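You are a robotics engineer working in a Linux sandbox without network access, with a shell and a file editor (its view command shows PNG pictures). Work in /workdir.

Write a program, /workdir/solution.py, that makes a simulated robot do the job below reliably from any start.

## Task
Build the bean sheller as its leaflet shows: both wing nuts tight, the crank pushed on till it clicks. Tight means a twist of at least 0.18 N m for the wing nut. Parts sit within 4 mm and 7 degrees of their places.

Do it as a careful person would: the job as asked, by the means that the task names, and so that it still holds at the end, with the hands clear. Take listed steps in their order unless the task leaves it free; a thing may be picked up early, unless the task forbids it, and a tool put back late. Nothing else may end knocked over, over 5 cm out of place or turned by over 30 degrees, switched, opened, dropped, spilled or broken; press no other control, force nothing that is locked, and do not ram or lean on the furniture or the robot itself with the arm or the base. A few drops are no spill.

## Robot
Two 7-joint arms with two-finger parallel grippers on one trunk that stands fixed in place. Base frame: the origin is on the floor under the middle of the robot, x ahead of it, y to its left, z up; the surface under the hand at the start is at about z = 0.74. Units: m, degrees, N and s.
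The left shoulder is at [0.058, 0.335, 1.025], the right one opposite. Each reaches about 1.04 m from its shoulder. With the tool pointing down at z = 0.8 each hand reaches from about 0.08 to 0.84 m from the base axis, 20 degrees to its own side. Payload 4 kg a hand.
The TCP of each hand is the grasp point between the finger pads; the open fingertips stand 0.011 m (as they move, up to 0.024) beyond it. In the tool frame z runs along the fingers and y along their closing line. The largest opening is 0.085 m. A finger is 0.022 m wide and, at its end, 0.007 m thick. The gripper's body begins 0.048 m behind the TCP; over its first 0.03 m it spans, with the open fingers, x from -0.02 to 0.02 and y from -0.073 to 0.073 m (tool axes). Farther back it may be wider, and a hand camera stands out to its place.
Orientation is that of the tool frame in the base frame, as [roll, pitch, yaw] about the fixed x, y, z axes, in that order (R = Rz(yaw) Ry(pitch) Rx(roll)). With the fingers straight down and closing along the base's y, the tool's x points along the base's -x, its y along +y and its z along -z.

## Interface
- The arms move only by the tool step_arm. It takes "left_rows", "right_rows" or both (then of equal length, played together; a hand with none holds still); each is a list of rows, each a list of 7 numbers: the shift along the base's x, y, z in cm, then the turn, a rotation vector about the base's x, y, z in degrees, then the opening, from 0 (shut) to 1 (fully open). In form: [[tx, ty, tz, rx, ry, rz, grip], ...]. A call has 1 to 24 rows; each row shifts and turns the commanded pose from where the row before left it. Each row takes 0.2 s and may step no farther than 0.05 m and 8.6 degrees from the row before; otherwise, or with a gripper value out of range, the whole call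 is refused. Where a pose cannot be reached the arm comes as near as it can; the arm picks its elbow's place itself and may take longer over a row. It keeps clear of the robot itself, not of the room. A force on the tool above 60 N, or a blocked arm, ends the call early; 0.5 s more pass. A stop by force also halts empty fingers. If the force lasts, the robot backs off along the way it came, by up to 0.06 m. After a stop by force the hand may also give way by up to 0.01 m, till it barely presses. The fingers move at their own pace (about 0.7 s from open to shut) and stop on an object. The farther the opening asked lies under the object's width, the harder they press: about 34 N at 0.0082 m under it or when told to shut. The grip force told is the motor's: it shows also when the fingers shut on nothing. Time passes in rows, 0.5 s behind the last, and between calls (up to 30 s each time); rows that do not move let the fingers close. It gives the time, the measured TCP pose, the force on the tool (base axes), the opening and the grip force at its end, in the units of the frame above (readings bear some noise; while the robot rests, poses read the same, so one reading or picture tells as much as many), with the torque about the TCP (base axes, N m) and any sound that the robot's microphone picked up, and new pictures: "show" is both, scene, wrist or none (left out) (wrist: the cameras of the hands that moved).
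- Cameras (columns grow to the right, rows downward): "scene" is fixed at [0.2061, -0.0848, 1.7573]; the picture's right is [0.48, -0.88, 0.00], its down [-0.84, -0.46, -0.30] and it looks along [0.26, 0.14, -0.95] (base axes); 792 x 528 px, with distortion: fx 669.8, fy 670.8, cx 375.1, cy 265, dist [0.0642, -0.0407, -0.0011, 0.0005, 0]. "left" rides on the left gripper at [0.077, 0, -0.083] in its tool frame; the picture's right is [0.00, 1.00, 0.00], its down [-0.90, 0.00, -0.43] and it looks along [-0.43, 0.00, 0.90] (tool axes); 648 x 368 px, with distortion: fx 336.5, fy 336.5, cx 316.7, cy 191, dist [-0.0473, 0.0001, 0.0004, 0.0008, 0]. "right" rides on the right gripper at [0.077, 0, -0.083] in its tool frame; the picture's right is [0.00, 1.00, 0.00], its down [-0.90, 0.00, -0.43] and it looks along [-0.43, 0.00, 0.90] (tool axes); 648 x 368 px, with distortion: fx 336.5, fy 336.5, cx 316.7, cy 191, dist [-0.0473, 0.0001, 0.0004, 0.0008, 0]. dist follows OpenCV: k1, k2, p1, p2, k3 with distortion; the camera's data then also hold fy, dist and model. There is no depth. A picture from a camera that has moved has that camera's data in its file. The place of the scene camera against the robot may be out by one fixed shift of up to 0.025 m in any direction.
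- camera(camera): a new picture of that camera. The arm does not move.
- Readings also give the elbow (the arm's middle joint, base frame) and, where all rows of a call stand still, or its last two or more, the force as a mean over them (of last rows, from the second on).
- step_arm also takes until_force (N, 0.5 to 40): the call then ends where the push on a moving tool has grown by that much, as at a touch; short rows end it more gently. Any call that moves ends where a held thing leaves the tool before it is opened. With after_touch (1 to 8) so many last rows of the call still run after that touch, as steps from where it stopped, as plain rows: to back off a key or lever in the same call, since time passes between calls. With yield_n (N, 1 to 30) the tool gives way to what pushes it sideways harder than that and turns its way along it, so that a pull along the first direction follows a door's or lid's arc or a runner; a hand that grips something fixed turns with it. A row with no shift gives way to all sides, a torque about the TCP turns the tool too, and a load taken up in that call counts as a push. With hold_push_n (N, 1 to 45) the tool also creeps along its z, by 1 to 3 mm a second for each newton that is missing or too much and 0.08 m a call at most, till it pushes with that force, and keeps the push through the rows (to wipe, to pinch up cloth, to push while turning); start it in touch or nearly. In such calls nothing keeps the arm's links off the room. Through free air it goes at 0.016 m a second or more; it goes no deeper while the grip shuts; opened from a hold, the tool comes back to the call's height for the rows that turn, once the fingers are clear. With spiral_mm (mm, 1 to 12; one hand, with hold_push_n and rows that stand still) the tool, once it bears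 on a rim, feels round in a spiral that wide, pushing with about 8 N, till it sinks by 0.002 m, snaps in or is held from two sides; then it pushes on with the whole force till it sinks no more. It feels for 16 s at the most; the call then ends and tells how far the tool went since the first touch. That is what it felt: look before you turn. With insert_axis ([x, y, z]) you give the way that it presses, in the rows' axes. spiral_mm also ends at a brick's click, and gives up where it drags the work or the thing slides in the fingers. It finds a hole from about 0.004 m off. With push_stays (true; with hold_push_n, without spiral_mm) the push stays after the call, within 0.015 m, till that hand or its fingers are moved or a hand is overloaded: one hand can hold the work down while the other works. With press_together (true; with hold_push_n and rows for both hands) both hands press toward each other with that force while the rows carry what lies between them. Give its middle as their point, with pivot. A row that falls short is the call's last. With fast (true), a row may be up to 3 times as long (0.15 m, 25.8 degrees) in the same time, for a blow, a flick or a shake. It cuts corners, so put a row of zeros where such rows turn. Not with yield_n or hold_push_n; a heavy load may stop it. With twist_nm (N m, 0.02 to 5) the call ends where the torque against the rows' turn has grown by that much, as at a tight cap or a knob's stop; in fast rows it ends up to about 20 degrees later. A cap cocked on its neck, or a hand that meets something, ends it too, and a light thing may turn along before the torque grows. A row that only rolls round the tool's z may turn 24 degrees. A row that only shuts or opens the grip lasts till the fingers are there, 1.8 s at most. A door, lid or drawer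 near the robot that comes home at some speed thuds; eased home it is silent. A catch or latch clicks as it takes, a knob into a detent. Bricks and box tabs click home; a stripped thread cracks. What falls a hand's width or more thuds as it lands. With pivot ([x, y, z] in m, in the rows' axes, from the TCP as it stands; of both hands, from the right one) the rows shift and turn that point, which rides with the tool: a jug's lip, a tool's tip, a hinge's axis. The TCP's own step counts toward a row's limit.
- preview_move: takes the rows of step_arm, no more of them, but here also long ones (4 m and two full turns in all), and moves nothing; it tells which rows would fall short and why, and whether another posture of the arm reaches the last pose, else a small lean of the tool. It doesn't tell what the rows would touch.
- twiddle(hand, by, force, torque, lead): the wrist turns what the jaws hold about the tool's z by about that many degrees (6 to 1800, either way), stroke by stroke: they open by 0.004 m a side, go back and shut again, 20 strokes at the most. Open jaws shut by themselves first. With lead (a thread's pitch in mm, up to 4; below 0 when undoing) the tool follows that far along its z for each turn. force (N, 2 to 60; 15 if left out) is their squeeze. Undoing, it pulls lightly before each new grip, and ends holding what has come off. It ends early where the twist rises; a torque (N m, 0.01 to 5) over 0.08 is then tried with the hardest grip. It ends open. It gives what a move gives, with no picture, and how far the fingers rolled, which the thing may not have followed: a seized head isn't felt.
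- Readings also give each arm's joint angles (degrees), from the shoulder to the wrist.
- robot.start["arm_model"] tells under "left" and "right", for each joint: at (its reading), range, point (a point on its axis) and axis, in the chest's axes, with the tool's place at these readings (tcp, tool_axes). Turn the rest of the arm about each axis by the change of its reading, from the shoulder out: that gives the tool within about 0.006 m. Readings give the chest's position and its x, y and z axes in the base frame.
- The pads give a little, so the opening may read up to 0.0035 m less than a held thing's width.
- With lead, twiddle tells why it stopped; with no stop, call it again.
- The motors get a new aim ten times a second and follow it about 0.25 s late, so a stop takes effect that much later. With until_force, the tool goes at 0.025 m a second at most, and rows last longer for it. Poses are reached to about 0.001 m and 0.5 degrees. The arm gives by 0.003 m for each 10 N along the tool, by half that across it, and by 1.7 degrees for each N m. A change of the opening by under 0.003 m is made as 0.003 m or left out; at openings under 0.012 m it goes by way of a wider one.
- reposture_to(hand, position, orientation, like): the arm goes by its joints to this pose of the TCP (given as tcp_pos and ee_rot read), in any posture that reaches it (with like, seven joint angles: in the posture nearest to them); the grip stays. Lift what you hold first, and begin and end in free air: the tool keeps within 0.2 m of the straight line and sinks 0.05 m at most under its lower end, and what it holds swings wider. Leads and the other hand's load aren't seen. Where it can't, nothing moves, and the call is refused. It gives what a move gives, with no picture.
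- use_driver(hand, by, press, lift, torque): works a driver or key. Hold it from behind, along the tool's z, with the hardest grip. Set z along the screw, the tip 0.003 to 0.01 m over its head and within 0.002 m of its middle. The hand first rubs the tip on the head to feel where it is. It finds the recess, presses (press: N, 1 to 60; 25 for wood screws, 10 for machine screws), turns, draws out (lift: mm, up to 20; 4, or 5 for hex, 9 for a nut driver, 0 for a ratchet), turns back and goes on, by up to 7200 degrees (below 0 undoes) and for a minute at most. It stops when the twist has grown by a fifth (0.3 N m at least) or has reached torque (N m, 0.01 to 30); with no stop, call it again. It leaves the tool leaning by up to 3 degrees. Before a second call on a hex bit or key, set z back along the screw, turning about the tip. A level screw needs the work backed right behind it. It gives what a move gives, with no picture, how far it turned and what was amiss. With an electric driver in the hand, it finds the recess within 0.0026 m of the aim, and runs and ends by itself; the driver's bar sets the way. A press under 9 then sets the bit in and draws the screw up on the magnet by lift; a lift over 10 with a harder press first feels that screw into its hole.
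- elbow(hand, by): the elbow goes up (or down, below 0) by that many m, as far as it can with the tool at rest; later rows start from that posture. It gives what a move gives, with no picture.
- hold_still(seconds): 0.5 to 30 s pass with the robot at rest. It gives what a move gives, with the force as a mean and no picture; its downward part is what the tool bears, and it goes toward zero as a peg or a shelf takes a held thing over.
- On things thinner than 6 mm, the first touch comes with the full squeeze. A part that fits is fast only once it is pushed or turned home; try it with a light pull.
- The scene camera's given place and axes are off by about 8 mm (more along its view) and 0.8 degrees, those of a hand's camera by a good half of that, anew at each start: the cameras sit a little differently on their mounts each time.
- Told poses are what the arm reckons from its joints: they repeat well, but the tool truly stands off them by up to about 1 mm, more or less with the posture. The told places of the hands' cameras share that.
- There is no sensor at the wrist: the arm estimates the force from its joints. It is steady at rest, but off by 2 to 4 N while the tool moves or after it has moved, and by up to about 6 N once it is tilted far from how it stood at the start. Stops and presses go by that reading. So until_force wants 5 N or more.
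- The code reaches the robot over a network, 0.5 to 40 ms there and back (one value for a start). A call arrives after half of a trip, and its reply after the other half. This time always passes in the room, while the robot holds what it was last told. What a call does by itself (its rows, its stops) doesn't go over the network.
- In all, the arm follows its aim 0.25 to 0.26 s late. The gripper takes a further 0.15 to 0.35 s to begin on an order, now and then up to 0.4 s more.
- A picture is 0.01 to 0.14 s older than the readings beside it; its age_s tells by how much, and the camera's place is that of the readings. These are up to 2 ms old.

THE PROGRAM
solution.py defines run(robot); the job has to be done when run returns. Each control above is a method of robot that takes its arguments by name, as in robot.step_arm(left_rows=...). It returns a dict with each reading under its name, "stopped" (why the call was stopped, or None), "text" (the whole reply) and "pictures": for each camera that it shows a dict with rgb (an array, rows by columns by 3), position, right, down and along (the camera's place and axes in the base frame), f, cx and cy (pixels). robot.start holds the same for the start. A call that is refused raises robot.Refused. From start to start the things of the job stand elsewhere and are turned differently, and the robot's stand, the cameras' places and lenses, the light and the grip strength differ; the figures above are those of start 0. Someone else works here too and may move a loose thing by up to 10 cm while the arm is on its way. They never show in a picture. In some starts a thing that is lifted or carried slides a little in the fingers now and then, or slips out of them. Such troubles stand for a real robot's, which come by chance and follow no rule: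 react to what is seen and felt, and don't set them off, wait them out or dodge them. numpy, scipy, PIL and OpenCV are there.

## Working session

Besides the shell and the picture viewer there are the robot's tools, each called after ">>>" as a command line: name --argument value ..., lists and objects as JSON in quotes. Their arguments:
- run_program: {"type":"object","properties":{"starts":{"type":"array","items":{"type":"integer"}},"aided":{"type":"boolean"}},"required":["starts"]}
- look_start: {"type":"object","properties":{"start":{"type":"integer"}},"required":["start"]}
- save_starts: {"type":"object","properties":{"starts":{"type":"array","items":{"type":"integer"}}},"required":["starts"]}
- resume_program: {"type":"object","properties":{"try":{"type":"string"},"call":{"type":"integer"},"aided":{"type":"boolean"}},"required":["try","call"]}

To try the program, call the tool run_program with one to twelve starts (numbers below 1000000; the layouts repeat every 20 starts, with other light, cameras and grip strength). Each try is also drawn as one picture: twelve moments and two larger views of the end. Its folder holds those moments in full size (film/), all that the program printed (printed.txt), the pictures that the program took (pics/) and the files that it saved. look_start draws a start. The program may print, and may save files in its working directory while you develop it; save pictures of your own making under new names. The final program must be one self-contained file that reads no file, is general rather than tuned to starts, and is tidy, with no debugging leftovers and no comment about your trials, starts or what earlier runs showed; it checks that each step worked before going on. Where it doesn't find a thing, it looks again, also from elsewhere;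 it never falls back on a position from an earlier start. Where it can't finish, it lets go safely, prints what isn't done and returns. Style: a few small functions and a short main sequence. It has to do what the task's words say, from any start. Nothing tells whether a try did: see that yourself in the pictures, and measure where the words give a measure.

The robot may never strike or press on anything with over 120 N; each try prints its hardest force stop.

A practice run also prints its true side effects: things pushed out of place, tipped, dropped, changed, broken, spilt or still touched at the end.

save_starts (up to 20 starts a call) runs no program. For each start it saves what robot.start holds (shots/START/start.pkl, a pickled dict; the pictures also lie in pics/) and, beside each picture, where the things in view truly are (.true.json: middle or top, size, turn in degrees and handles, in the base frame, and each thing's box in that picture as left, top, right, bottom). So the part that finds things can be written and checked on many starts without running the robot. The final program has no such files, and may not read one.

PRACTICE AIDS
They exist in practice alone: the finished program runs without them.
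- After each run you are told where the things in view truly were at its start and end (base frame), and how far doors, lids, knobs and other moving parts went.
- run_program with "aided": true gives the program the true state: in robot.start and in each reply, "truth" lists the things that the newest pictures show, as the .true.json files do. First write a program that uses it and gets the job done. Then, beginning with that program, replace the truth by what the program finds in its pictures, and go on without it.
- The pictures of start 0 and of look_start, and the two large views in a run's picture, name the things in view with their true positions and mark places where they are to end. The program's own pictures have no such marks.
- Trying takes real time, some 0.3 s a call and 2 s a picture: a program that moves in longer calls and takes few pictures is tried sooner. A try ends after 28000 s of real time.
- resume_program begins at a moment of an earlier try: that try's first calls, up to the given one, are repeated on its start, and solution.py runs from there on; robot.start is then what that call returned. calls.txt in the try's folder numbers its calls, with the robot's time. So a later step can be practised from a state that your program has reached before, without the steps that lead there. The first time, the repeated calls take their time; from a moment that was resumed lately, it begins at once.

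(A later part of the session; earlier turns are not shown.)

```bash
cd /workdir/dev; cat src/60_bench.py src/70_plan.py
```

```text
# ---------------------------------------------------------------- keeping track of the bench

BASE_VIEWS = [((10, 10, 40), 290, -20, 20), ((10, 10, 40), 290, -75, -12), ((10, 10, 40), 290, 35, -12)]
SIDE_VIEWS = [((-110, 290, 0), 330, 0, 15), ((110, 300, 0), 330, 0, 5), ((-150, 60, 0), 330, -30, 10),
              ((0, 300, 0), 330, 50, -5), ((110, 280, 0), 300, -40, -5)]
SLEWS, SKIDS = [pose(R=turn(Z, a)) for a in (0, -2, 2, -4, 4)], grid(range(-70, 71, 2), range(-70, 71, 2), [0])


class Part:
    """A part and its pose; whether it has been seen from close by, or moved out of the way; the seat that it is in, if any."""

    def __init__(self, kind, T):
        self.kind, self.T, self.studied, self.moved, self.seat = kind, T, False, False, None

    @property
    def centre(self):
        return apply(self.T, self.kind.shape.centre)


def levelled(kind, T):
    """T, with a round part rolled about its axis till its X axis is level, or square to the mat if it stands upright."""
    if kind.round_about is None:
        return T
    axis = T[:3, :3] @ kind.round_about
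    level = unit(np.cross(axis, Z if abs(axis[2]) < 0.97 else Y))
    return pose(T[:3, 3], np.c_[level, np.cross(level, axis), axis] @ [X, np.cross(X, kind.round_about), kind.round_about])


class Bench:
    """What is known of the things on the table."""

    def __init__(self, robot):
        self.robot, self.reading = robot, robot.start
        self.arms = [Arm(self, "left"), Arm(self, "right")]
        self.leaflet, self.parts = pose((135, 20, TABLE)), []

    def loose(self, kind=None):
        held = [arm.load for arm in self.arms]
        return [part for part in self.parts if not part.seat and part not in held and kind in (None, part.kind)]

    def missing(self):
        return list((Counter(KIT) - Counter(part.kind for part in self.parts)).elements())

    def large(self):
        return [(ROOM, pose()), (BOARD, pose()), (EASEL, self.leaflet)]

    def tall(self):
        """What the arms' links have to keep off."""
        return [*self.large(), (SHELLER, pose()), *((part.kind.shape, part.T) for part in self.loose() if part.centre[2] > 0 and not part.kind.perch)]

    def things(self, but=None):
        skip = [but, *(arm.load for arm in self.arms)]
        return [(part.kind.shape, part.T) for part in self.parts if part not in skip]

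    def fixtures(self, but=None):
        """The base and the parts in their seats."""
        return [(BASE, pose()), *((part.kind.shape, part.T) for part in self.parts if part.seat and part is not but)]

    def solids(self, but=None):
        return [(BASE, pose()), *self.things(but), *self.large(), (STANDS, pose())]

    def halos(self):
        """The room that loose parts may take up if someone has moved them."""
        tops = [(part.centre[:2], apply(part.T, part.kind.shape.corners)[:, 2].max()) for part in self.loose()]
        return [(HALO, pose((*at, top))) for at, top in tops] + [(UNSEEN, pose())] * bool(self.missing())

    def views(self, arm, spots):
        """The views of these spots on the arm's side that it can get."""
        views = []
        for (x, y, z), distance, yaw, lean in spots:
            with suppress(Snag):
                views.append(arm.look_at(np.array([x, y * arm.side, z]), distance, yaw * arm.side, lean))
        return views

    def find_base(self):
        """Moves both arms' idea of the bench roughly onto the largest green patch."""
        for spot in ((0, 0, 0), (-60, 120, 0), (-60, -120, 0)):
            view = self.arms[0].look_at(np.array(spot), 400, 0, 10)
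            r, g, b = cv2.split(view.rgb.astype(float))
            green = cv2.morphologyEx(np.uint8((g > 1.25 * r) & (g > b)), cv2.MORPH_OPEN, np.ones((3, 3)))
            count, labels, stats, _ = cv2.connectedComponentsWithStats(green)
            if count > 1:
                points = view.on_level(np.argwhere(labels == 1 + stats[1:, 4].argmax())[:, ::-1], 0)
                low, high = np.percentile(points, (1, 99), axis=0)
                if np.all(high[:2] - low[:2] > 130):
                    for arm in self.arms:
                        arm.chain.frame = shifted(arm.chain.frame, (BASE.centre - (low + high) / 2) * (1, 1, 0))
                    return
        raise Snag("the sheller's base is not in sight")

    def align(self, arm):
        """Ties the arm and its camera exactly to the base; gives the views that it took."""
        for spots in (BASE_VIEWS, [(point, distance - 40, yaw + 15, lean) for point, distance, yaw, lean in BASE_VIEWS]):
            arm.mount[:] = CAMERA
            if len(views := self.views(arm, spots)) > 1:
                T, share = calibrate(pose(), views)
                note("align", arm.name, T[:3, 3], share)  # dev
                if share > 0.3:
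                    arm.chain.frame = inv(T) @ arm.chain.frame
                    for view in views:
                        view.tool = inv(T) @ view.tool
                    return views
        raise Snag(f"the {arm.name} camera cannot make out the base")

    def survey(self):
        """Finds the base, the leaflet and the parts."""
        for arm in self.arms:
            arm.grip(WIDEST)
        self.find_base()
        views = [view for arm in self.arms for view in self.align(arm) + self.views(arm, SIDE_VIEWS)]
        leaflet, share = find_leaflet(views)
        note("leaflet", leaflet[:3, 3], share)  # dev
        self.leaflet = leaflet if share > 0.3 else self.leaflet
        self.search(views, False)

    def search(self, views, anyhow):
        """Looks for the missing parts in the views: on bare wood first, then also on the base and the leaflet's foot."""
        for masked in ([(SHEET, self.leaflet), (BASE, pose())], [(PRINT, self.leaflet)]):
            for kind in self.missing():
                sightings = [Search(look, views, masked + self.things()).find(anyhow) for look in LOOKS[kind]]
                if (best := max(sightings, key=lambda sighting: sighting.agreement)).agreement > SEEN:
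                    self.parts.append(Part(kind, levelled(kind, best.T)))
                    note("found", kind.name, show(self.parts[-1].T), best.agreement, wrong(self.parts[-1], best.T))  # dev

    def check(self, part, T, views):
        """The sighting of the part close to T."""
        search = Search(part.kind, views, self.things(part))
        chosen = search.best_views(apply(T, part.kind.patch.centre))
        return search.settle(T, chosen, FLAT) if chosen else NOTHING

    def study(self, part):
        """Makes sure, from close by, how the part lies; tells whether it is still there."""
        (x, y, z), size = part.centre, part.kind.shape.radius
        spots = [((x, abs(y), z), 150 + 1.5 * size, yaw, -10) for yaw in (-50, 40)]
        if views := self.views(self.arms[int(y < 0)], spots):
            best = max((Search(look, views, self.things(part)).confirm(part.T) for look in LOOKS[part.kind]), key=lambda s: s.agreement)
            note("studied", part.kind.name, best.score, best.agreement, best.T is not None and show(best.T @ inv(part.T))[3:], wrong(part, best.T))  # dev
            if best.agreement < SEEN:
                return False
            part.T = levelled(part.kind, best.T)
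        part.studied = True
        return True

    def candidates(self, kind):
        """The loose parts of this kind, seen from close by; only one that has come to lie on the base, if there is such."""
        for _ in range(4):
            gone = [part for part in self.loose(kind) if not part.studied and not self.study(part)]
            if not gone and (parts := self.loose(kind)):
                return [part for part in parts if BASE.distance(np.r_[part.centre[:2], -1][None])[0] < 0] or parts
            self.parts = [part for part in self.parts if part not in gone]
            self.look_around(gone[0].centre if gone else np.zeros(3))
        raise Snag(f"the {kind.name} cannot be found")

    def review(self, views):
        """Forgets the loose parts that the views no longer show in their places, and looks for all that are missing."""
        for part in self.loose():
            showing = [view for view in views if view.shows(part.kind.shape, part.T, self.things(part))]
            if showing and self.check(part, part.T, showing).agreement < SEEN:
                note("gone", part.kind.name)  # dev
                self.parts.remove(part)
        self.search(views, True)

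    def follow_base(self, views):
        """Keeps the bench's frame on the base, in case that has been pushed."""
        T, seen = locate(BASE, SLEWS, SKIDS, views, self.things(), spread((10, 10, 0.3), (0.05, 0.05, 3)), doubt=0.002)
        note("base", show(T), seen)  # dev
        if seen > 0.2 and np.linalg.norm(apply(T, BASE.corners) - BASE.corners, axis=1).max() > 2.5:
            self.leaflet = inv(T) @ self.leaflet
            for part in self.loose():
                part.T = inv(T) @ part.T
            for arm in self.arms:
                arm.chain.frame = inv(T) @ arm.chain.frame

    def look_around(self, point):
        """Brings the base and the loose parts near the point up to date, and all others if some are still missing then."""
        near = self.arms[int(point[1] < 0)]
        for arm in self.arms:
            arm.grip(WIDEST)
        if views := self.views(near, BASE_VIEWS[:2]):
            self.follow_base(views)
        x, y = np.clip(point[0], -170, 150), abs(point[1])
        rounds = [[(near, [((x, y, 0), 300, yaw, lean) for yaw, lean in ((0, 10), (-50, -5), (50, -5))])],
                  [(arm, BASE_VIEWS + SIDE_VIEWS) for arm in (near, near.other)]]
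        for looks in rounds:
            self.review([view for arm, spots in looks for view in self.views(arm, spots)])
            if not self.missing():
                return


# ---------------------------------------------------------------- planning how to move a part

BITES = {(0, 14): 0, (0, 9): 0.7, (0, 5.5): 2, (0, 3): 4, (4.5, 4): 3.5, (-4.5, 4): 3.5, (5.5, 9): 3, (-5.5, 9): 3}
ROUGH_BITES = {6: 3, 9: 1.5, 13: 0.5, 20: 0}
SPARES = {16: 0, 9: 1.5, 5: 3.5}
HOVER = 70
LIFT = np.outer((0, 15, 40), Z)
Move = namedtuple("Move", "cost arm part start end seat")


class Seat:
    """A part's place in the sheller.

    way: where the part has to pass, measured from its place; it begins to engage at the last of these.
    mate: the earlier seat whose part guides it in.   turns: the ways round that it may go in.
    nudges: the sideways shifts that it is eased through on its way home, so that it catches on nothing.
    push: the force that it may take to get it in, in N.   slack: how far short it may stop, for it is pressed home later.
    """

    def __init__(self, kind, point, way, mate=None, turns=None, nudges=(), push=6, slack=2.3):
        self.kind, self.T, self.mate, self.part = kind, pose(point), mate, None
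        self.way, self.turns, self.nudges = np.array(way, float).reshape(-1, 3), turns or kind.alike, nudges
        self.out, self.push, self.slack = unit(self.way[-1]), push, slack

    def height(self, T):
        """How far a part at T stands out of the seat."""
        return apply(T - self.T, self.kind.shape.centre) @ self.out

    def in_line(self, T):
        return np.linalg.norm(np.cross(T[:3, 3] - self.T[:3, 3], self.out)) < 9


@cache
def grasps(kind):
    """The cost, the width and the tool's pose in the part's frame, for each way to hold the part."""
    found = {}
    for (point, axis, width, cost), sign, angle, (aside, bite) in itertools.product(kind.grips, BOTH, range(0, 360, 15), BITES):
        y, z = sign * axis, turn(axis, angle) @ np.roll(axis, 1)
        grasp = pose(point, np.c_[np.cross(y, z), y, z]) @ pose((aside, 0, bite - tip_reach(width)))
        found.setdefault(min(tuple(np.round(flip @ grasp, 2).flat) for flip in kind.flips), (cost + BITES[aside, bite], width, grasp))
    return list(found.values())


@cache
def crank_grasps():
    """Like grasps, for the crank: across its arm, between the hub and the handle, so that it can be pushed on."""
    choices = ((0, -25, 0, 3), (0, -25, 15, 3), (1, -23, 22, 1), (1, -19, 40, 1), (2, -20, 35, 0))
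    return [(cost, 6, pose((x, -18.7, 0), turn(X, side) @ turn(Y, -lean) @ turn(Z, way) @ DOWN) @ pose(Z * (bite - tip_reach(6))))
            for (cost, x, lean, bite), side, way in itertools.product(choices, (0, 180), (0, 180))]


def lying_nut_grasps(T):
    """Like grasps, for a nut on its side at T: level grips on the wing tips, with the pads just clear of the table."""
    width, lowest = NUT.grips[0][2], apply(T, NUT.shape.corners)[:, 2].min()
    floor, y = min((TABLE, MAT, 0), key=lambda level: abs(level - lowest)), unit(np.cross(Z, T[:3, 2]))
    for sign, lean in itertools.product(BOTH, range(0, 46, 15)):
        z = turn(y, lean) @ -Z
        R = np.c_[np.cross(sign * y, z), sign * y, z]
        edge = np.array(sorted(pads(round(width)).pieces[0].corners[:6] * (1, 0, 1) @ R.T, key=lambda corner: corner[2])[:2])
        yield 0, width, inv(T) @ pose(np.r_[apply(T, Z * 16)[:2] - edge[:, :2].mean(0), floor + 1.8 - edge[0, 2]], R)


def rough_grasps(kind, T):
    """Like grasps, for a part in an awkward place at T: every stretch of it that the pads can squeeze from above."""
    for yaw, lean in itertools.product(range(0, 180, 15), (0, 20, -20, 40, -40, 55, -55)):
        R = turn(Z, yaw) @ turn(Y, lean) @ DOWN
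        points, centre = apply(T, kind.shape.probes) @ R, apply(T, kind.shape.centre) @ R
        for x, (bite, cost) in itertools.product(np.arange(points[:, 0].min(), points[:, 0].max(), 5), ROUGH_BITES.items()):
            tip = points[np.abs(points[:, 0] - x) < 10, 2].min() + bite
            outside = np.maximum(np.abs(points[:, 0] - x) - 10, points[:, 2] - tip + 1)
            held = points[outside < 0]
            low, high, width = held[:, 1].min(), held[:, 1].max(), np.ptp(held[:, 1])
            faces = held[held[:, 1] < low + 0.8, ::2], held[held[:, 1] > high - 0.8, ::2]
            askew = np.linalg.norm(np.maximum(0, np.maximum(*(a.min(0) - b.max(0) for a, b in (faces, faces[::-1]))))) / (width + 3)
            taper = np.ptp(points[outside < 3, 1]) - width
            if 3 < width < 72 and askew < 0.4 and taper < 3:
                tool = pose(R @ (x, (low + high) / 2, tip - tip_reach(width)), R)
                yield from ((cost + 10 * askew + 1.5 * taper + abs(x - centre[0]) / 20, width, inv(T) @ tool @ A) for A in HALF_TURN)


def lying_nut(kind, T):
    return kind is NUT and T[2, 2] < 0.7


def holds(kind, T):
    """The ways to hold the part as it lies at T."""
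    if lying_nut(kind, T):
        return [*lying_nut_grasps(T), *((cost + 3, width, grasp) for cost, width, grasp in grasps(NUT) if abs(T[2, 0]) > 0.15 or width < 30)]
    return crank_grasps() if kind is CRANK else grasps(kind)


def lean_cost(T, weight):
    lean, roll = np.degrees(np.arccos(np.clip(-T[2, 2], -1, 1))), np.degrees(np.arcsin(min(1, abs(T[2, 1]))))
    return weight * ((lean / 15) ** 1.5 + roll / 10 + 2 * max(0, -T[2, 0])) if lean < 66 else np.inf


class Site:
    """A pose at which the hand might take up or put down a part, with a first cost; way holds the shifts that it passes."""

    def __init__(self, cost, kind, part, grasp, width, solids, way):
        self.cost, self.kind, self.part, self.tool, self.width, self.solids, self.way = cost, kind, part, part @ grasp, width, solids, way
        self.reach = cache(lambda arm: arm.reach([backed(self.tool, HOVER), self.tool, shifted(self.tool, way[-1])]))

    @cached_property
    def room(self):
        """The cost of the hand's nearness to other things as it comes, shuts or opens and leaves; and the opening for that."""
        shut, options = 4, [(np.inf, self.width)]
        for by in self.way:
            shut = clearance(hand_at(shifted(self.tool, by), self.width), self.solids, shut) if shut > 0.9 else 0
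        for spare, cost in SPARES.items() if shut > 0.9 else ():
            gap, opening = shut, min(self.width + spare, WIDEST)
            for by in (0, 12, 30, HOVER):
                gap = clearance(hand_at(backed(self.tool, by), opening), [(self.kind.shape, self.part), *self.solids], gap)
            options.append((cost + 4 - gap if gap > 0.9 else np.inf, opening))
            if gap == shut:
                break
        return min(options)

    @property
    def opening(self):
        return self.room[1]


def best_site(arm, sites, bound):
    """The whole cost of the best of the sites for this arm, and that site; None unless it costs less than the bound."""
    best = None
    for site in sites:
        if site.cost < bound and (cost := site.cost + site.room[0] + arm.wariness(site.tool)) < bound:
            if (cost := cost + site.reach(arm)[0]) < bound:
                best, bound = (cost, site), cost - 0.3
    return best


def sites(kind, options, grasp, width, solids, way, weight):
    """The sites for those of the options (cost, part's pose) at which the hand does not lean too far, the cheapest first."""
    costed = [(cost + lean_cost(P @ grasp, weight), P) for cost, P in options]
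    return sorted((Site(cost, kind, P, grasp, width, solids, way) for cost, P in costed if np.isfinite(cost)), key=lambda site: site.cost)


class Errand:
    """The task of bringing a part to one of the goals (cost, pose): at the seat if there is one, else on the mat."""

    def __init__(self, bench, part, goals, seat=None):
        self.bench, self.part, self.goals, self.seat = bench, part, goals, seat
        self.solids, self.known, self.bound = bench.solids(part), {}, (22 if seat else 31) + 12 * part.moved

    def ends(self, grasp, width):
        kind, seat, key = self.part.kind, self.seat, grasp.round(2).tobytes()
            way, weight = (LIFT, 0.5) if seat is None else (np.r_[LIFT[:2], seat.way[::-1]], 3 if kind is NUT else 1)
            self.known[key] = sites(kind, self.goals, grasp, width, self.solids, way, weight)

    def best_move(self, T, bound):
        """The best way to do it if the part lies at T, or None if there is none that costs less than the bound."""
        kind, best, candidates = self.part.kind, None, []
        lying = [(0, T @ A) for A in kind.alike]
        for cost, width, grasp in [] if self.seat and lying_nut(kind, T) else holds(kind, T):
            if (starts := sites(kind, lying, grasp, width, self.solids, LIFT, 0.5)) and (ends := self.ends(grasp, width)):
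                candidates.append((cost, starts, ends))
        arms = self.bench.arms[1:] if self.seat and kind is CRANK else self.bench.arms
        for (cost, starts, ends), arm in itertools.product(sorted(candidates, key=lambda c: c[0] + c[1][0].cost + c[2][0].cost), arms):
            fewer, more = (ends, starts) if self.seat else (starts, ends)
            first = best_site(arm, fewer, bound - cost - more[0].cost)
            if second := first and best_site(arm, more, bound - cost - first[0]):
                start, end = (second[1], first[1]) if self.seat else (first[1], second[1])
                best = Move(cost + first[0] + second[0], arm, self.part, start, end, self.seat)
                bound = best.cost - 0.3
        return best

    def prelude(self, ups):
        """The errand of setting the part down, as it lies or with one of these directions up, so that this one becomes easy."""
        ups = [*ups, *(up for up in [self.part.T[2, :3]] if np.max(np.array(ups) @ up) < 0.99)]
        goals = [(cost + move.cost, T) for cost, T in spot_goals(self.bench, self.part, ups) if (move := self.best_move(T, self.bound - 3))]
        least = min((cost for cost, _ in goals), default=0)
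        return Errand(self.bench, self.part, [(cost - least, T @ A) for cost, T in goals for A in self.part.kind.alike])


def cheapest(errands):
    best = None
    for errand in errands:
        best = errand.best_move(errand.part.T, best.cost if best else errand.bound) or best
    return best


def seat_goals(seat):
    """The poses at which a part may be let go into the seat, with their costs."""
    return [(0.15 * height, shifted(seat.T @ A, Z * height)) for height in range(seat.kind.fall, -1, -3) for A in seat.turns]


def room_on_mat(solids):
    """For each square mm of the mat, by y and x from its corner, how far off the nearest of the solids is."""
    free = np.ones((int(np.ptp(MAT_Y)), int(np.ptp(MAT_X))), np.uint8)
    for shape, T in solids:
        for corners in np.split(apply(T, shape.corners)[:, :2] - (MAT_X[0], MAT_Y[0]), shape.starts):
            cv2.fillConvexPoly(free, cv2.convexHull(corners.astype(np.int32)), 0)
    return cv2.distanceTransform(free, cv2.DIST_L2, 5)


def spot_goals(bench, part, ups):
    """Poses on free spots of the mat, with one of these directions of the part up: a few for each way round."""
    kind, goals = part.kind, []
    room, spots = room_on_mat([(BASE, pose()), (STANDS, pose()), *bench.things(part)]), grid(range(-160, 81, 15), range(-345, 346, 15), [0])
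    for R in (turn(Z, yaw) @ upright(up) for up in ups for yaw in np.arange(0, kind.period(up), 45)):
        points = (spots[:, None] + apply(resting(kind, R, 0 * X, MAT), kind.shape.probes[::5]))[..., :2]
        x, y = np.int32(points - (MAT_X[0], MAT_Y[0])).transpose(2, 0, 1)
        gaps = np.where(mat_depth(points).min(2) > 8, room[y % room.shape[0], x % room.shape[1]], 0).min(1)
        costs = np.where(gaps > 12, np.maximum(0, 60 - gaps) / 12 + np.abs(spots[:, 1]) / 150, np.inf)
        for _ in range(4):
            if np.isfinite(cost := costs.min()):
                goals.append((cost, resting(kind, R, spot := spots[costs.argmin()], MAT)))
                costs[np.linalg.norm(spots - spot, axis=1) < 80] = np.inf
    return goals


def clearing_move(bench, parts):
    """A move, with no end chosen yet, that takes one of the parts or a neighbour out of a tight corner; or None."""
    def remoteness(other):
        return min(np.linalg.norm((other.centre - part.centre)[:2]) for part in parts) - other.centre[2] + 130 * bool(other.kind.perch)

    for part in sorted((part for part in bench.loose() if not part.moved and remoteness(part) < 150), key=remoteness):
        solids = bench.solids(part)
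        starts = sorted((site for cost, width, grasp in rough_grasps(part.kind, part.T)
                         for site in sites(part.kind, [(cost, part.T)], grasp, width, solids, LIFT, 0.5)), key=lambda site: site.cost)
        if best := best_site(arm := bench.arms[int(part.centre[1] < 0)], starts, 25):
            return Move(best[0], arm, part, best[1], None, None)
    return None


def next_move(bench, seat, parts):
    """The move that takes one of the parts to the seat, or else the first of several moves that do."""
    errands = [Errand(bench, part, seat_goals(seat), seat) for part in parts]
    for ups in ([Z], [up for up in seat.kind.rests if np.abs(up).max() > 0.99 or seat.kind is CHUTE]):
        if move := cheapest(errands):
            return move
        errands = [errand.prelude(ups) for errand in errands]
    if move := cheapest(errands) or clearing_move(bench, parts):
        return move
    raise Snag(f"there is no way to take the {seat.kind.name}")


def seats():
    """The seats in the leaflet's order."""
    frames = [Seat(FRAME, (0, y, 0), Z * STUD_TOP) for y in (62, -62)]
    brass, white, black = ([Seat(kind, frame.T[:3, 3] + Z * z, Z * (118 - z), frame, nudges=np.outer((2.2, 1), unit(frame.T[:3, 3])))
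                            for frame in frames] for kind, z in ((BRASS, 40), (WHITE, 56), (BLACK, 87)))
    lower, upper = (Seat(kind, Z * z, [Z * (125 - z), Z * 7], nudges=np.outer((2.5, -2.5, 0), Y))
                    for kind, z in ((BLACK_ROLLER, 56), (WHITE_ROLLER, 87)))
    across = [pose(R=turn(Z, 90 * s)) @ flip for s in BOTH for flip in BUFFER.flips]
    return [*frames, *brass, lower, *white, upper, *black,
            *(Seat(BUFFER, below.T[:3, 3] + Z * 13, [Z * 20, Z * 11], below, across, push=13) for below in black),
            Seat(PAN, (66, 0, 0), Z * 6, nudges=1.8 * np.array([X + Y, Y - X, -X - Y, X - Y, 0 * X])), Seat(CHUTE, (-51.9, 0, 0), Z * 17.5),
            Seat(PLATE, Z * 118, Z * 21.5, slack=5), *(Seat(NUT, (*at, THREAD_TOP), Z * 7, turns=[pose(R=turn(Z, a)) for a in range(0, 360, 45)]) for at in STUDS),
            Seat(GUARD, (0, 104, 0), [(0, 40, 19), Z * 19, Z * 11.5]),
            Seat(CRANK, (0, -82, 87), -Y * 18, upper, [pose(R=turn(Y, a)) for a in range(0, 360, 5)], slack=8)]
```

```bash
cd /workdir/dev; cat src/80_steps.py
```

```text
# ---------------------------------------------------------------- handling parts

IN_HAND = spread((1, 0.5, 0.8), (1, 3, 1))
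ON_BASE = spread((1, 1, 0.7), 0.2)
SEATED = spread((0.7, 0.7, 0.1), (0.2, 0.2, 1))
SLIDES = grid(np.arange(-10, 10.5), [0], np.arange(-6, 20.5))
PITCH, TIGHT = 1, 0.42
HANGING = pose((0, -86.5, 87), turn(Y, -90))
TAPS = sorted(grid((0, 1, -1), (0, 1, -1, 2, -2), [0]), key=np.linalg.norm)
PLAY = grid(np.arange(-1.5, 2), np.arange(-1.5, 2), [0])


def look_at_load(bench, arm):
    """A view in which the hold on the load has been measured afresh."""
    view, shape, pinch = arm.look(), arm.load.kind.held, Z * 12
    tool, view.tool = view.tool, pose()
    swings = sorted(np.arange(-8, 9) * np.clip(90 / shape.radius, 1.5, 3), key=abs)
    trials = [pose(pinch, turn(Y, swing)) @ pose(-pinch) @ arm.hold for swing in swings]
    trials += [arm.hold @ pose(R=turn(Z, a)) for a in range(-24, 25, 6) if arm.load.kind is NUT]
    others = [(other, inv(tool) @ T) for other, T in bench.fixtures() if clearance(hand_at(tool, arm.width), [(other, T)], 25) < 25]
    hold, seen = locate(shape, trials, SLIDES, [view], others, IN_HAND, apply(inv(arm.hold), pinch))
    note("in hand", show(pose(Z * -12) @ hold @ inv(arm.hold) @ pose(Z * 12)), seen, arm.width, wrong(arm.load, tool @ hold, tool))  # dev
    arm.hold, view.tool = hold, tool
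    if seen < 0.12:
        raise Snag(f"the {arm.load.kind.name} does not sit in the fingers as it should")
    return view


def skimming(arm, tool, site):
    """The tool pose, at the height found by touch at which the shutting fingers just clear the table."""
    arm.step(shifted(tool, -Z * 7), 1, until_force=5)
    arm.relax()
    rise = 0.8 + (tip_reach(site.opening) - tip_reach(site.width)) * tool[2, 2]
    note("skim", arm.tool[2, 3] + rise - tool[2, 3], arm.force)  # dev
    return shifted(tool, Z * (arm.tool[2, 3] + rise - tool[2, 3]))


def take(bench, move):
    """Grips the part."""
    arm, part, site = move.arm, move.part, move.start
    grasp = inv(site.part) @ site.tool
    arm.grip(site.opening)
    arm.travel(backed(site.tool, HOVER), site.reach(arm)[1])
    _, T, agreement = bench.check(part, site.part, [arm.look()])
    note("before grasp", T is not None and show(pose(-site.part[:3, 3]) @ T @ inv(site.part) @ pose(site.part[:3, 3])), agreement, wrong(part, T))  # dev
    if agreement < SEEN or apart(T @ grasp, site.tool)[0] > 5:
        raise Snag(f"the {part.kind.name} is not where it was")
    part.T, tool = T, T @ grasp
    arm.move(backed(tool, 35))
    if move.end and lying_nut(part.kind, T) and site.width > 30 and abs(site.tool[2, 1]) < 0.05:
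        tool = shifted(site.tool, (tool - site.tool)[:3, 3] * (1, 1, 0))
        arm.move(shifted(tool, Z * 3), 3, until_force=7)
        tool = skimming(arm, tool, site)
    else:
        arm.move(tool, 3, until_force=7)
    arm.settle(tool)
    arm.grip(site.width - 9 if move.end else 0)
    note("gripped", arm.width, arm.read("grip_force"), arm.force, show(inv(tool) @ arm.tool))  # dev
    if not arm.pinching or (move.end and abs(arm.width - site.width + 0.5) > min(3.5, site.width / 2)):
        raise Snag(f"the {part.kind.name} is not between the fingers")
    arm.load, arm.hold = part, shifted(inv(tool) @ T, (inv(arm.tool) @ tool)[:3, 3] * (1, 0, 1))


def lift(arm, seat):
    """Frees the load: back along the way into the seat if it is on that way, else straight up."""
    if not seat.in_line(arm.carried):
        return arm.move(shifted(arm.tool, Z * 25), 5)
    length = seat.way[0] @ seat.out
    for by in (seat.out * max(0, length - seat.height(arm.carried)), seat.way[0] + seat.out * (20 - length)):
        arm.move(shifted(arm.tool, by), 4, until_force=15)


def seat_as_seen(bench, arm, seat):
    """The correction that takes the seat's drawn place to where this arm finds it now."""
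    view = look_at_load(bench, arm)
    load = [(arm.load.kind.shape, view.tool @ arm.hold)]
    fix, share = fit(BASE, pose(), [view], bench.things() + load, prior=ON_BASE, pivot=seat.T[:3, 3])
    note("base seen", show(inv(seat.T) @ fix @ seat.T), share)  # dev
    if seat.mate:
        mate = seat.mate.part
        T, share = fit(mate.kind.shape, fix @ mate.T, [view], [(BASE, fix), *bench.things(mate), *load], (4, 3, 3, 2, 2, 2), SEATED)
        note("mate seen", show(inv(mate.T) @ inv(fix) @ T), share)  # dev
        fix = T @ inv(mate.T)
    return fix


def approach(move):
    """Where the load has to pass on its way in, measured from where it is let go; it waits at the first of these."""
    way = move.seat.way - move.seat.out * move.seat.height(move.end.part)
    return [way[0] + move.seat.out * 20, *way[:-1], way[-1] + move.seat.out * 8, way[-1] + move.seat.out * 3]


def bring(arm, site, by):
    """Carries the load to where it waits, that far from its place at the site."""
    hover = shifted(site.part, by) @ inv(arm.hold)
    joints = arm.reach([hover, site.part @ inv(arm.hold)])[1]
    arm.travel(hover, site.reach(arm)[1] if joints is None else joints)


def line_up(bench, move):
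    """Takes the load on to the mouth of its seat and gives its goal there."""
    arm, goal = move.arm, seat_as_seen(bench, move.arm, move.seat) @ move.end.part
    for by in approach(move)[1:]:
        arm.move(shifted(goal, by) @ inv(arm.hold), 4, until_force=8)
    arm.settle(shifted(goal, by) @ inv(arm.hold))
    return goal


def hold_down(arm):
    """Presses on the top plate with the shut fingertips and keeps up the push."""
    tool = pose((0, 15, PLATE_TOP), turn(X, -15) @ turn(Z, -90) @ DOWN) @ pose(-Z * tip_reach(4))
    arm.grip(4)
    arm.travel(backed(tool, 30), arm.reach([backed(tool, 30), tool])[1], alone=False)
    arm.move(backed(tool, 7))
    arm.play([np.zeros(6)] * 10, hold_push_n=35, push_stays=True)
    if arm.force[2] < 20:
        raise Snag("the sheller is not held down")


def shortfall(arm, seat, goal):
    return (arm.carried[:3, 3] - goal[:3, 3]) @ seat.out


def sink(arm, seat, goal):
    """Eases the load toward its goal, and lightly onto its seat, till it is there or bears on something; tells how far it is short."""
    beyond = 1.5 * (seat.height(goal) < 2) + 0.3 * (seat.push - 6)
    stopped = arm.carry(shifted(goal, -seat.out * beyond), 2, until_force=seat.push)
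    note("sink", stopped and stopped[:60], show(inv(goal) @ arm.carried), arm.force)  # dev
    return shortfall(arm, seat, goal)


def feel_round(arm, seat, goal):
    """Lets the load find its way in from where it bears on a rim; gives the goal in line with that."""
    arm.look()  # dev
    arm.play([np.zeros(6)] * 2, hold_push_n=8, spiral_mm=4, insert_axis=(arm.chain.frame[:3, :3].T @ -seat.out).tolist())
    note("spiral", show(inv(goal) @ arm.carried), arm.force)  # dev
    return pose(arm.carried[:3, 3] - seat.out * shortfall(arm, seat, goal), goal[:3, :3])


def tap_round(arm, seat, goal):
    """Tries the load beside the rim that it bears on, without dragging it; gives the goal in line with the way in."""
    short = shortfall(arm, seat, goal)
    for by in TAPS:
        arm.carry(shifted(arm.carried, seat.out * 4), 2)
        arm.settle(shifted(goal, by + seat.out * (short + 4)) @ inv(arm.hold))
        arm.carry(shifted(goal, by + seat.out * (short - 4)), 2, until_force=seat.push)
        note("tap", by, show(inv(goal) @ arm.carried), arm.force)  # dev
        if shortfall(arm, seat, goal) < short - 3:
            return shifted(goal, by)
    raise Snag(f"the {seat.kind.name} finds no way in")


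def insert(arm, seat, goal):
    """Lowers the load to its goal; tells whether it got there."""
    for _ in range(3):
        if (short := sink(arm, seat, goal)) < 7 and len(seat.nudges):
            for nudge in seat.nudges:
                stopped = arm.carry(shifted(goal, nudge + seat.out * (max(0, shortfall(arm, seat, goal)) - 1.5)), 1, until_force=10)
                note("nudge", bool(stopped), show(inv(goal) @ arm.carried), arm.force)  # dev
            short = sink(arm, seat, shifted(goal, seat.nudges[-1]))
        if short < seat.slack:
            return True
        goal = (tap_round if seat.kind is GUARD else feel_round)(arm, seat, goal)
    return sink(arm, seat, goal) < seat.slack


def push_on(arm, seat, goal):
    """Pushes the crank along its shaft, harder step by step, until it clicks; then draws the roller back to its place."""
    for wanted in range(10, 56, 3):
        if arm.clicked:
            arm.relax()
            return arm.settle(shifted(arm.tool, seat.out * (seat.height(HANGING) - shortfall(arm, seat, goal))))
        arm.shove(-seat.out * np.clip(0.5 * (wanted - arm.force @ seat.out), 0.5, 3))
        note("push", wanted, arm.clicked, show(inv(goal) @ arm.carried), arm.force, arm.other.force)  # dev
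    raise Snag("the crank does not click")


def let_go(arm, opening):
    arm.relax()
    arm.load.T, arm.load = arm.carried, None
    arm.grip(opening)
    arm.move(backed(arm.tool, 25), 5)
    arm.move(backed(arm.tool, HOVER - 25))


def set_down(arm, site):
    part = arm.load
    bring(arm, site, Z * 35)
    stopped = arm.carry(shifted(site.part, -Z * 3), 2, until_force=5)
    note("set down", stopped and stopped[:60], show(inv(site.part) @ arm.carried), arm.force)  # dev
    let_go(arm, site.opening)
    part.T, part.studied = site.part, False


def press_home(arm, top):
    """Presses down on the point with the shut fingertips."""
    tool = pose(top + Z * tip_reach(4), upright(-arm.tool[:3, 2]) @ arm.tool[:3, :3])
    arm.grip(4)
    arm.move(backed(tool, 14))
    arm.play([np.zeros(6)] * 12, hold_push_n=26)
    note("pressed", show(inv(tool) @ arm.tool), arm.force)  # dev
    arm.move(backed(tool, 45))
    arm.grip(WIDEST)


def put_in(bench, move):
    """Takes the load into its seat and lets go of it."""
    arm, seat = move.arm, move.seat
    bring(arm, move.end, approach(move)[0])
    if seat.kind is CRANK:
        hold_down(arm.other)
    arm.clicked = False
    if not insert(arm, seat, goal := line_up(bench, move)):
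        lift(arm, seat)
        if not insert(arm, seat, goal := line_up(bench, move)):
            raise Snag(f"the {seat.kind.name} does not go in")
    if seat.kind is CRANK:
        push_on(arm, seat, goal)
    note("let go", show(inv(goal) @ arm.carried), arm.force)  # dev
    let_go(arm, move.end.opening)
    if seat.kind is BUFFER:
        press_home(arm, goal[:3, 3] + Z * (seat.T[2, 3] + BUFFER.shape.high[2] - goal[2, 3]))


def upsets(seat, T):
    """T, and the poses near it in which a part may have come to rest at its seat."""
    kind, centre = seat.kind, apply(T, seat.kind.shape.centre)
    if kind is NUT:
        return [shifted(T, Z * z) @ pose(R=turn(Z, a)) for z in (0, -3, -6, 3, 6) for a in sorted(range(-90, 90, 10), key=abs)]
    if kind is CRANK:
        return [T @ pose(R=turn(Y, a)) for a in sorted(range(-90, 91, 4), key=abs)]
    tilts = [pose(centre + Z * 2.6, turn(X, s * 3)) @ pose(-centre) @ T for s in BOTH if kind.shape.radius > 50]
    return [shifted(T, Z * z) for z in range(0, kind.fall + 12, 2)] + tilts


def inspect(bench, arm, part, seat, yaws):
    """The pose in which views from these sides show the part at its seat, or None."""
    shape, others, centre = part.kind.shape, bench.fixtures(part), part.centre
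    side, views = np.sign(round(centre[1] / 30) or arm.side), [arm.look()]
    for yaw in yaws:
        with suppress(Snag):
            views.append(arm.look_at(centre, 130 + 1.5 * shape.radius, -yaw * side, -20))
    for view in views:
        view.tool = inv(fit(BASE, pose(), [view], [*others[1:], (shape, part.T)], prior=ON_BASE, pivot=centre)[0]) @ view.tool
    T, seen = locate(shape, upsets(seat, part.T), PLAY, views, others, spread((0.8, 0.8, 2), 2), shape.centre, 0.003)
    note("seated", show(pose(-centre) @ T @ inv(part.T) @ pose(centre)), seen, np.max(apply(T - part.T, shape.corners) @ seat.out), wrong(part, T))  # dev
    return T if seen > 0.22 else None


def confirm(bench, arm, part, seat, expected):
    """Finds out whether a part that has left the hand sits in its seat; if not, it counts as loose wherever it is seen."""
    part.seat = seat.part = None
    for yaws in ((60,), (25, 95)):
        part.T = expected
        if (T := inspect(bench, arm, part, seat, yaws)) is not None:
            if np.max(apply(T - expected, part.kind.shape.corners) @ seat.out) > seat.slack + part.kind.fall:
                part.T, part.studied = T, True
            else:
                part.seat, seat.part = seat, part
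                part.T = pose(np.r_[expected[:2, 3], T[2, 3]], upright(T[:3, 2]) @ T[:3, :3]) if part.kind is NUT else expected
            return
        bench.parts.remove(part)
        bench.look_around(part.centre)
        if part.kind not in bench.missing():
            return
        bench.parts.append(part)
    bench.parts.remove(part)


def best_posture(bench, tools):
    """Of these tool poses, the one that an arm can come down on best: that arm, the pose and the joint angles above it."""
    options = [(arm, tool, *arm.reach([backed(tool, 30), tool])) for arm in bench.arms for tool in tools]
    arm, tool, cost, joints = min(options, key=lambda o: o[2] + (0 if o[3] is None else np.abs(o[3][6]) / 30))
    if joints is None:
        raise Snag("neither arm can reach the place")
    return arm, tool, joints


def comes_tight(arm):
    """Whether the twist on the nut rises and holds up as it is turned on by small steps."""
    twists = []
    while len(twists) < 5 or (len(twists) < 16 and np.mean(twists[-4:]) > TIGHT / 3):
        arm.roll(3, 3)
        twists.append(arm.twist)
        note("twist", arm.twist, arm.width)  # dev
        if len(twists) > 1 and min(twists[-2:]) > TIGHT:
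            return True
    return False


def screw_down(arm, nut, halfway):
    """Turns the nut down its stud by half turns of the wings until it is tight; halfway is the tool's pose in the middle of each."""
    tool = halfway @ pose(R=turn(Z, -90))
    arm.roll(-90, 22.5)
    for _ in range(24):
        arm.move(tool, 5, until_force=8)
        arm.settle(tool)
        arm.grip(0)
        note("wings", arm.width, arm.force, tool[2, 3] - tip_reach(3))  # dev
        if not 2 < arm.width < 7:
            raise Snag("the wings are not between the fingers")
        turned = 0
        while turned < 175 and arm.roll(180 - turned, 10, PITCH / 2 * (1 - turned / 180), twist_nm=TIGHT):
            tight, turned = comes_tight(arm), apart(tool, arm.tool)[1]
            note("stopped", tight, turned, show(arm.tool), wrong(nut, nut.T))  # dev
            if tight:
                nut.T = pose(np.r_[nut.T[:2, 3], PLATE_TOP], arm.tool[:3, :3] @ DOWN)
                return
        arm.grip(46)
        arm.roll(-180, 22.5)
        tool = backed(tool, -PITCH / 2 * (tool[2, 3] - tip_reach(3) > PLATE_TOP + 11.2))
    raise Snag("the wing nut does not come tight")


def tighten(bench, seat):
    """Screws the nut tight and looks at it; tells whether it is down on the plate."""
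    nut, tight = seat.part, False
    arm, halfway, joints = best_posture(bench, [nut.T @ pose(Z * (11.2 + tip_reach(3)), turn(Z, 90 * s) @ DOWN) for s in BOTH])
    arm.grip(46)
    arm.travel(backed(halfway, 30), joints)
    with suppress(Snag):
        screw_down(arm, nut, halfway)
        tight = True
    arm.grip(46)
    arm.move(backed(arm.tool, HOVER))
    confirm(bench, arm, nut, seat, nut.T)
    return tight and seat.part and nut.T[2, 3] < PLATE_TOP + 3


def put_aside(bench, arm):
    """Sets the load down on a free spot, however it is held."""
    kind = arm.load.kind
    goals = [(cost, T @ A) for cost, T in spot_goals(bench, arm.load, kind.rests) for A in kind.alike]
    goals += [(cost + 3 + z, shifted(T, Z * z)) for cost, T in spot_goals(bench, arm.load, [arm.carried[2, :3]]) for z in (0, 4, 10)]
    options = sites(kind, goals, inv(arm.hold), arm.width, bench.solids(), LIFT, 0.5)
    if not (best := best_site(arm, options, np.inf)):
        raise Snag(f"there is no room to put the {kind.name} down")
    set_down(arm, best[1])


def free_hand(bench, move, seat):
    """Leaves the hand empty and clear after a snag; tells whether the part has been set down in good order."""
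    arm = move.arm
    arm.look()  # dev
    arm.snags.append((move.end if arm.load and move.end else move.start).tool)
    with suppress(Snag):
        arm.relax()
        if arm.load and arm.pinching:
            lift(arm, seat)
            put_aside(bench, arm)
            return True
    with suppress(Snag):
        if arm.load and arm.pinching:
            arm.step(shifted(arm.tool, Z * (TABLE - arm.tool[2, 3])), 5, until_force=6)
    if arm.load:
        arm.load.T, arm.load = arm.carried, None
    arm.grip(max(arm.opening, min(move.start.opening, arm.width + 16)))
    if clearance(arm.body(arm.tool), bench.solids(), 14) < 14:
        arm.step(backed(arm.tool, 25), 5)
    return False


def attempt(bench, seat):
    """Makes one move toward filling the seat, and brings what is known up to date whatever comes of it."""
    move = next_move(bench, seat, bench.candidates(seat.kind))
    arm, part = move.arm, move.part
    note("move", seat.kind.name, arm.name, round(move.cost, 1), show(move.start.tool), move.end and show(move.end.tool), bool(move.seat), part.kind.name, move.start.width)  # dev
    try:
        take(bench, move)
        lift(arm, seat)
        if not move.end:
            part.moved = True
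            return put_aside(bench, arm)
        look_at_load(bench, arm)
        if not move.seat:
            return set_down(arm, move.end)
        put_in(bench, move)
    except Snag as snag:
        note("SNAG", snag)  # dev
        part.studied, held = False, arm.load
        if free_hand(bench, move, seat):
            return
        if not (move.seat and seat.in_line(part.T)):
            bench.parts = [other for other in bench.parts if other is not held]
            return bench.look_around(part.centre)
    confirm(bench, arm, part, seat, HANGING if seat.kind is CRANK else shifted(move.end.part, -Z * seat.height(move.end.part)))


def fill(bench, seat):
    """Fits a part into the seat for good."""
    for arm in bench.arms:
        arm.snags = []
    for _ in range(16):
        if not seat.part:
            attempt(bench, seat)
        if seat.part and (seat.kind is not NUT or tighten(bench, seat)):
            return
    raise Snag(f"the {seat.kind.name} could not be fitted")


def stand_clear(bench):
    for arm in bench.arms:
        with suppress(Snag):
            arm.park()
            arm.grip(WIDEST)


def run(robot):
    bench, todo = Bench(robot), seats()
    try:
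        bench.survey()
        while todo:
            fill(bench, todo[0])
            todo.pop(0)
        print("The bean sheller is built: both wing nuts are tight and the crank has clicked on.")
    except (Snag, robot.Refused) as snag:
        print(f"Stopped, because {snag}. Not done: {', '.join(seat.kind.name for seat in todo)}.")
    stand_clear(bench)
```

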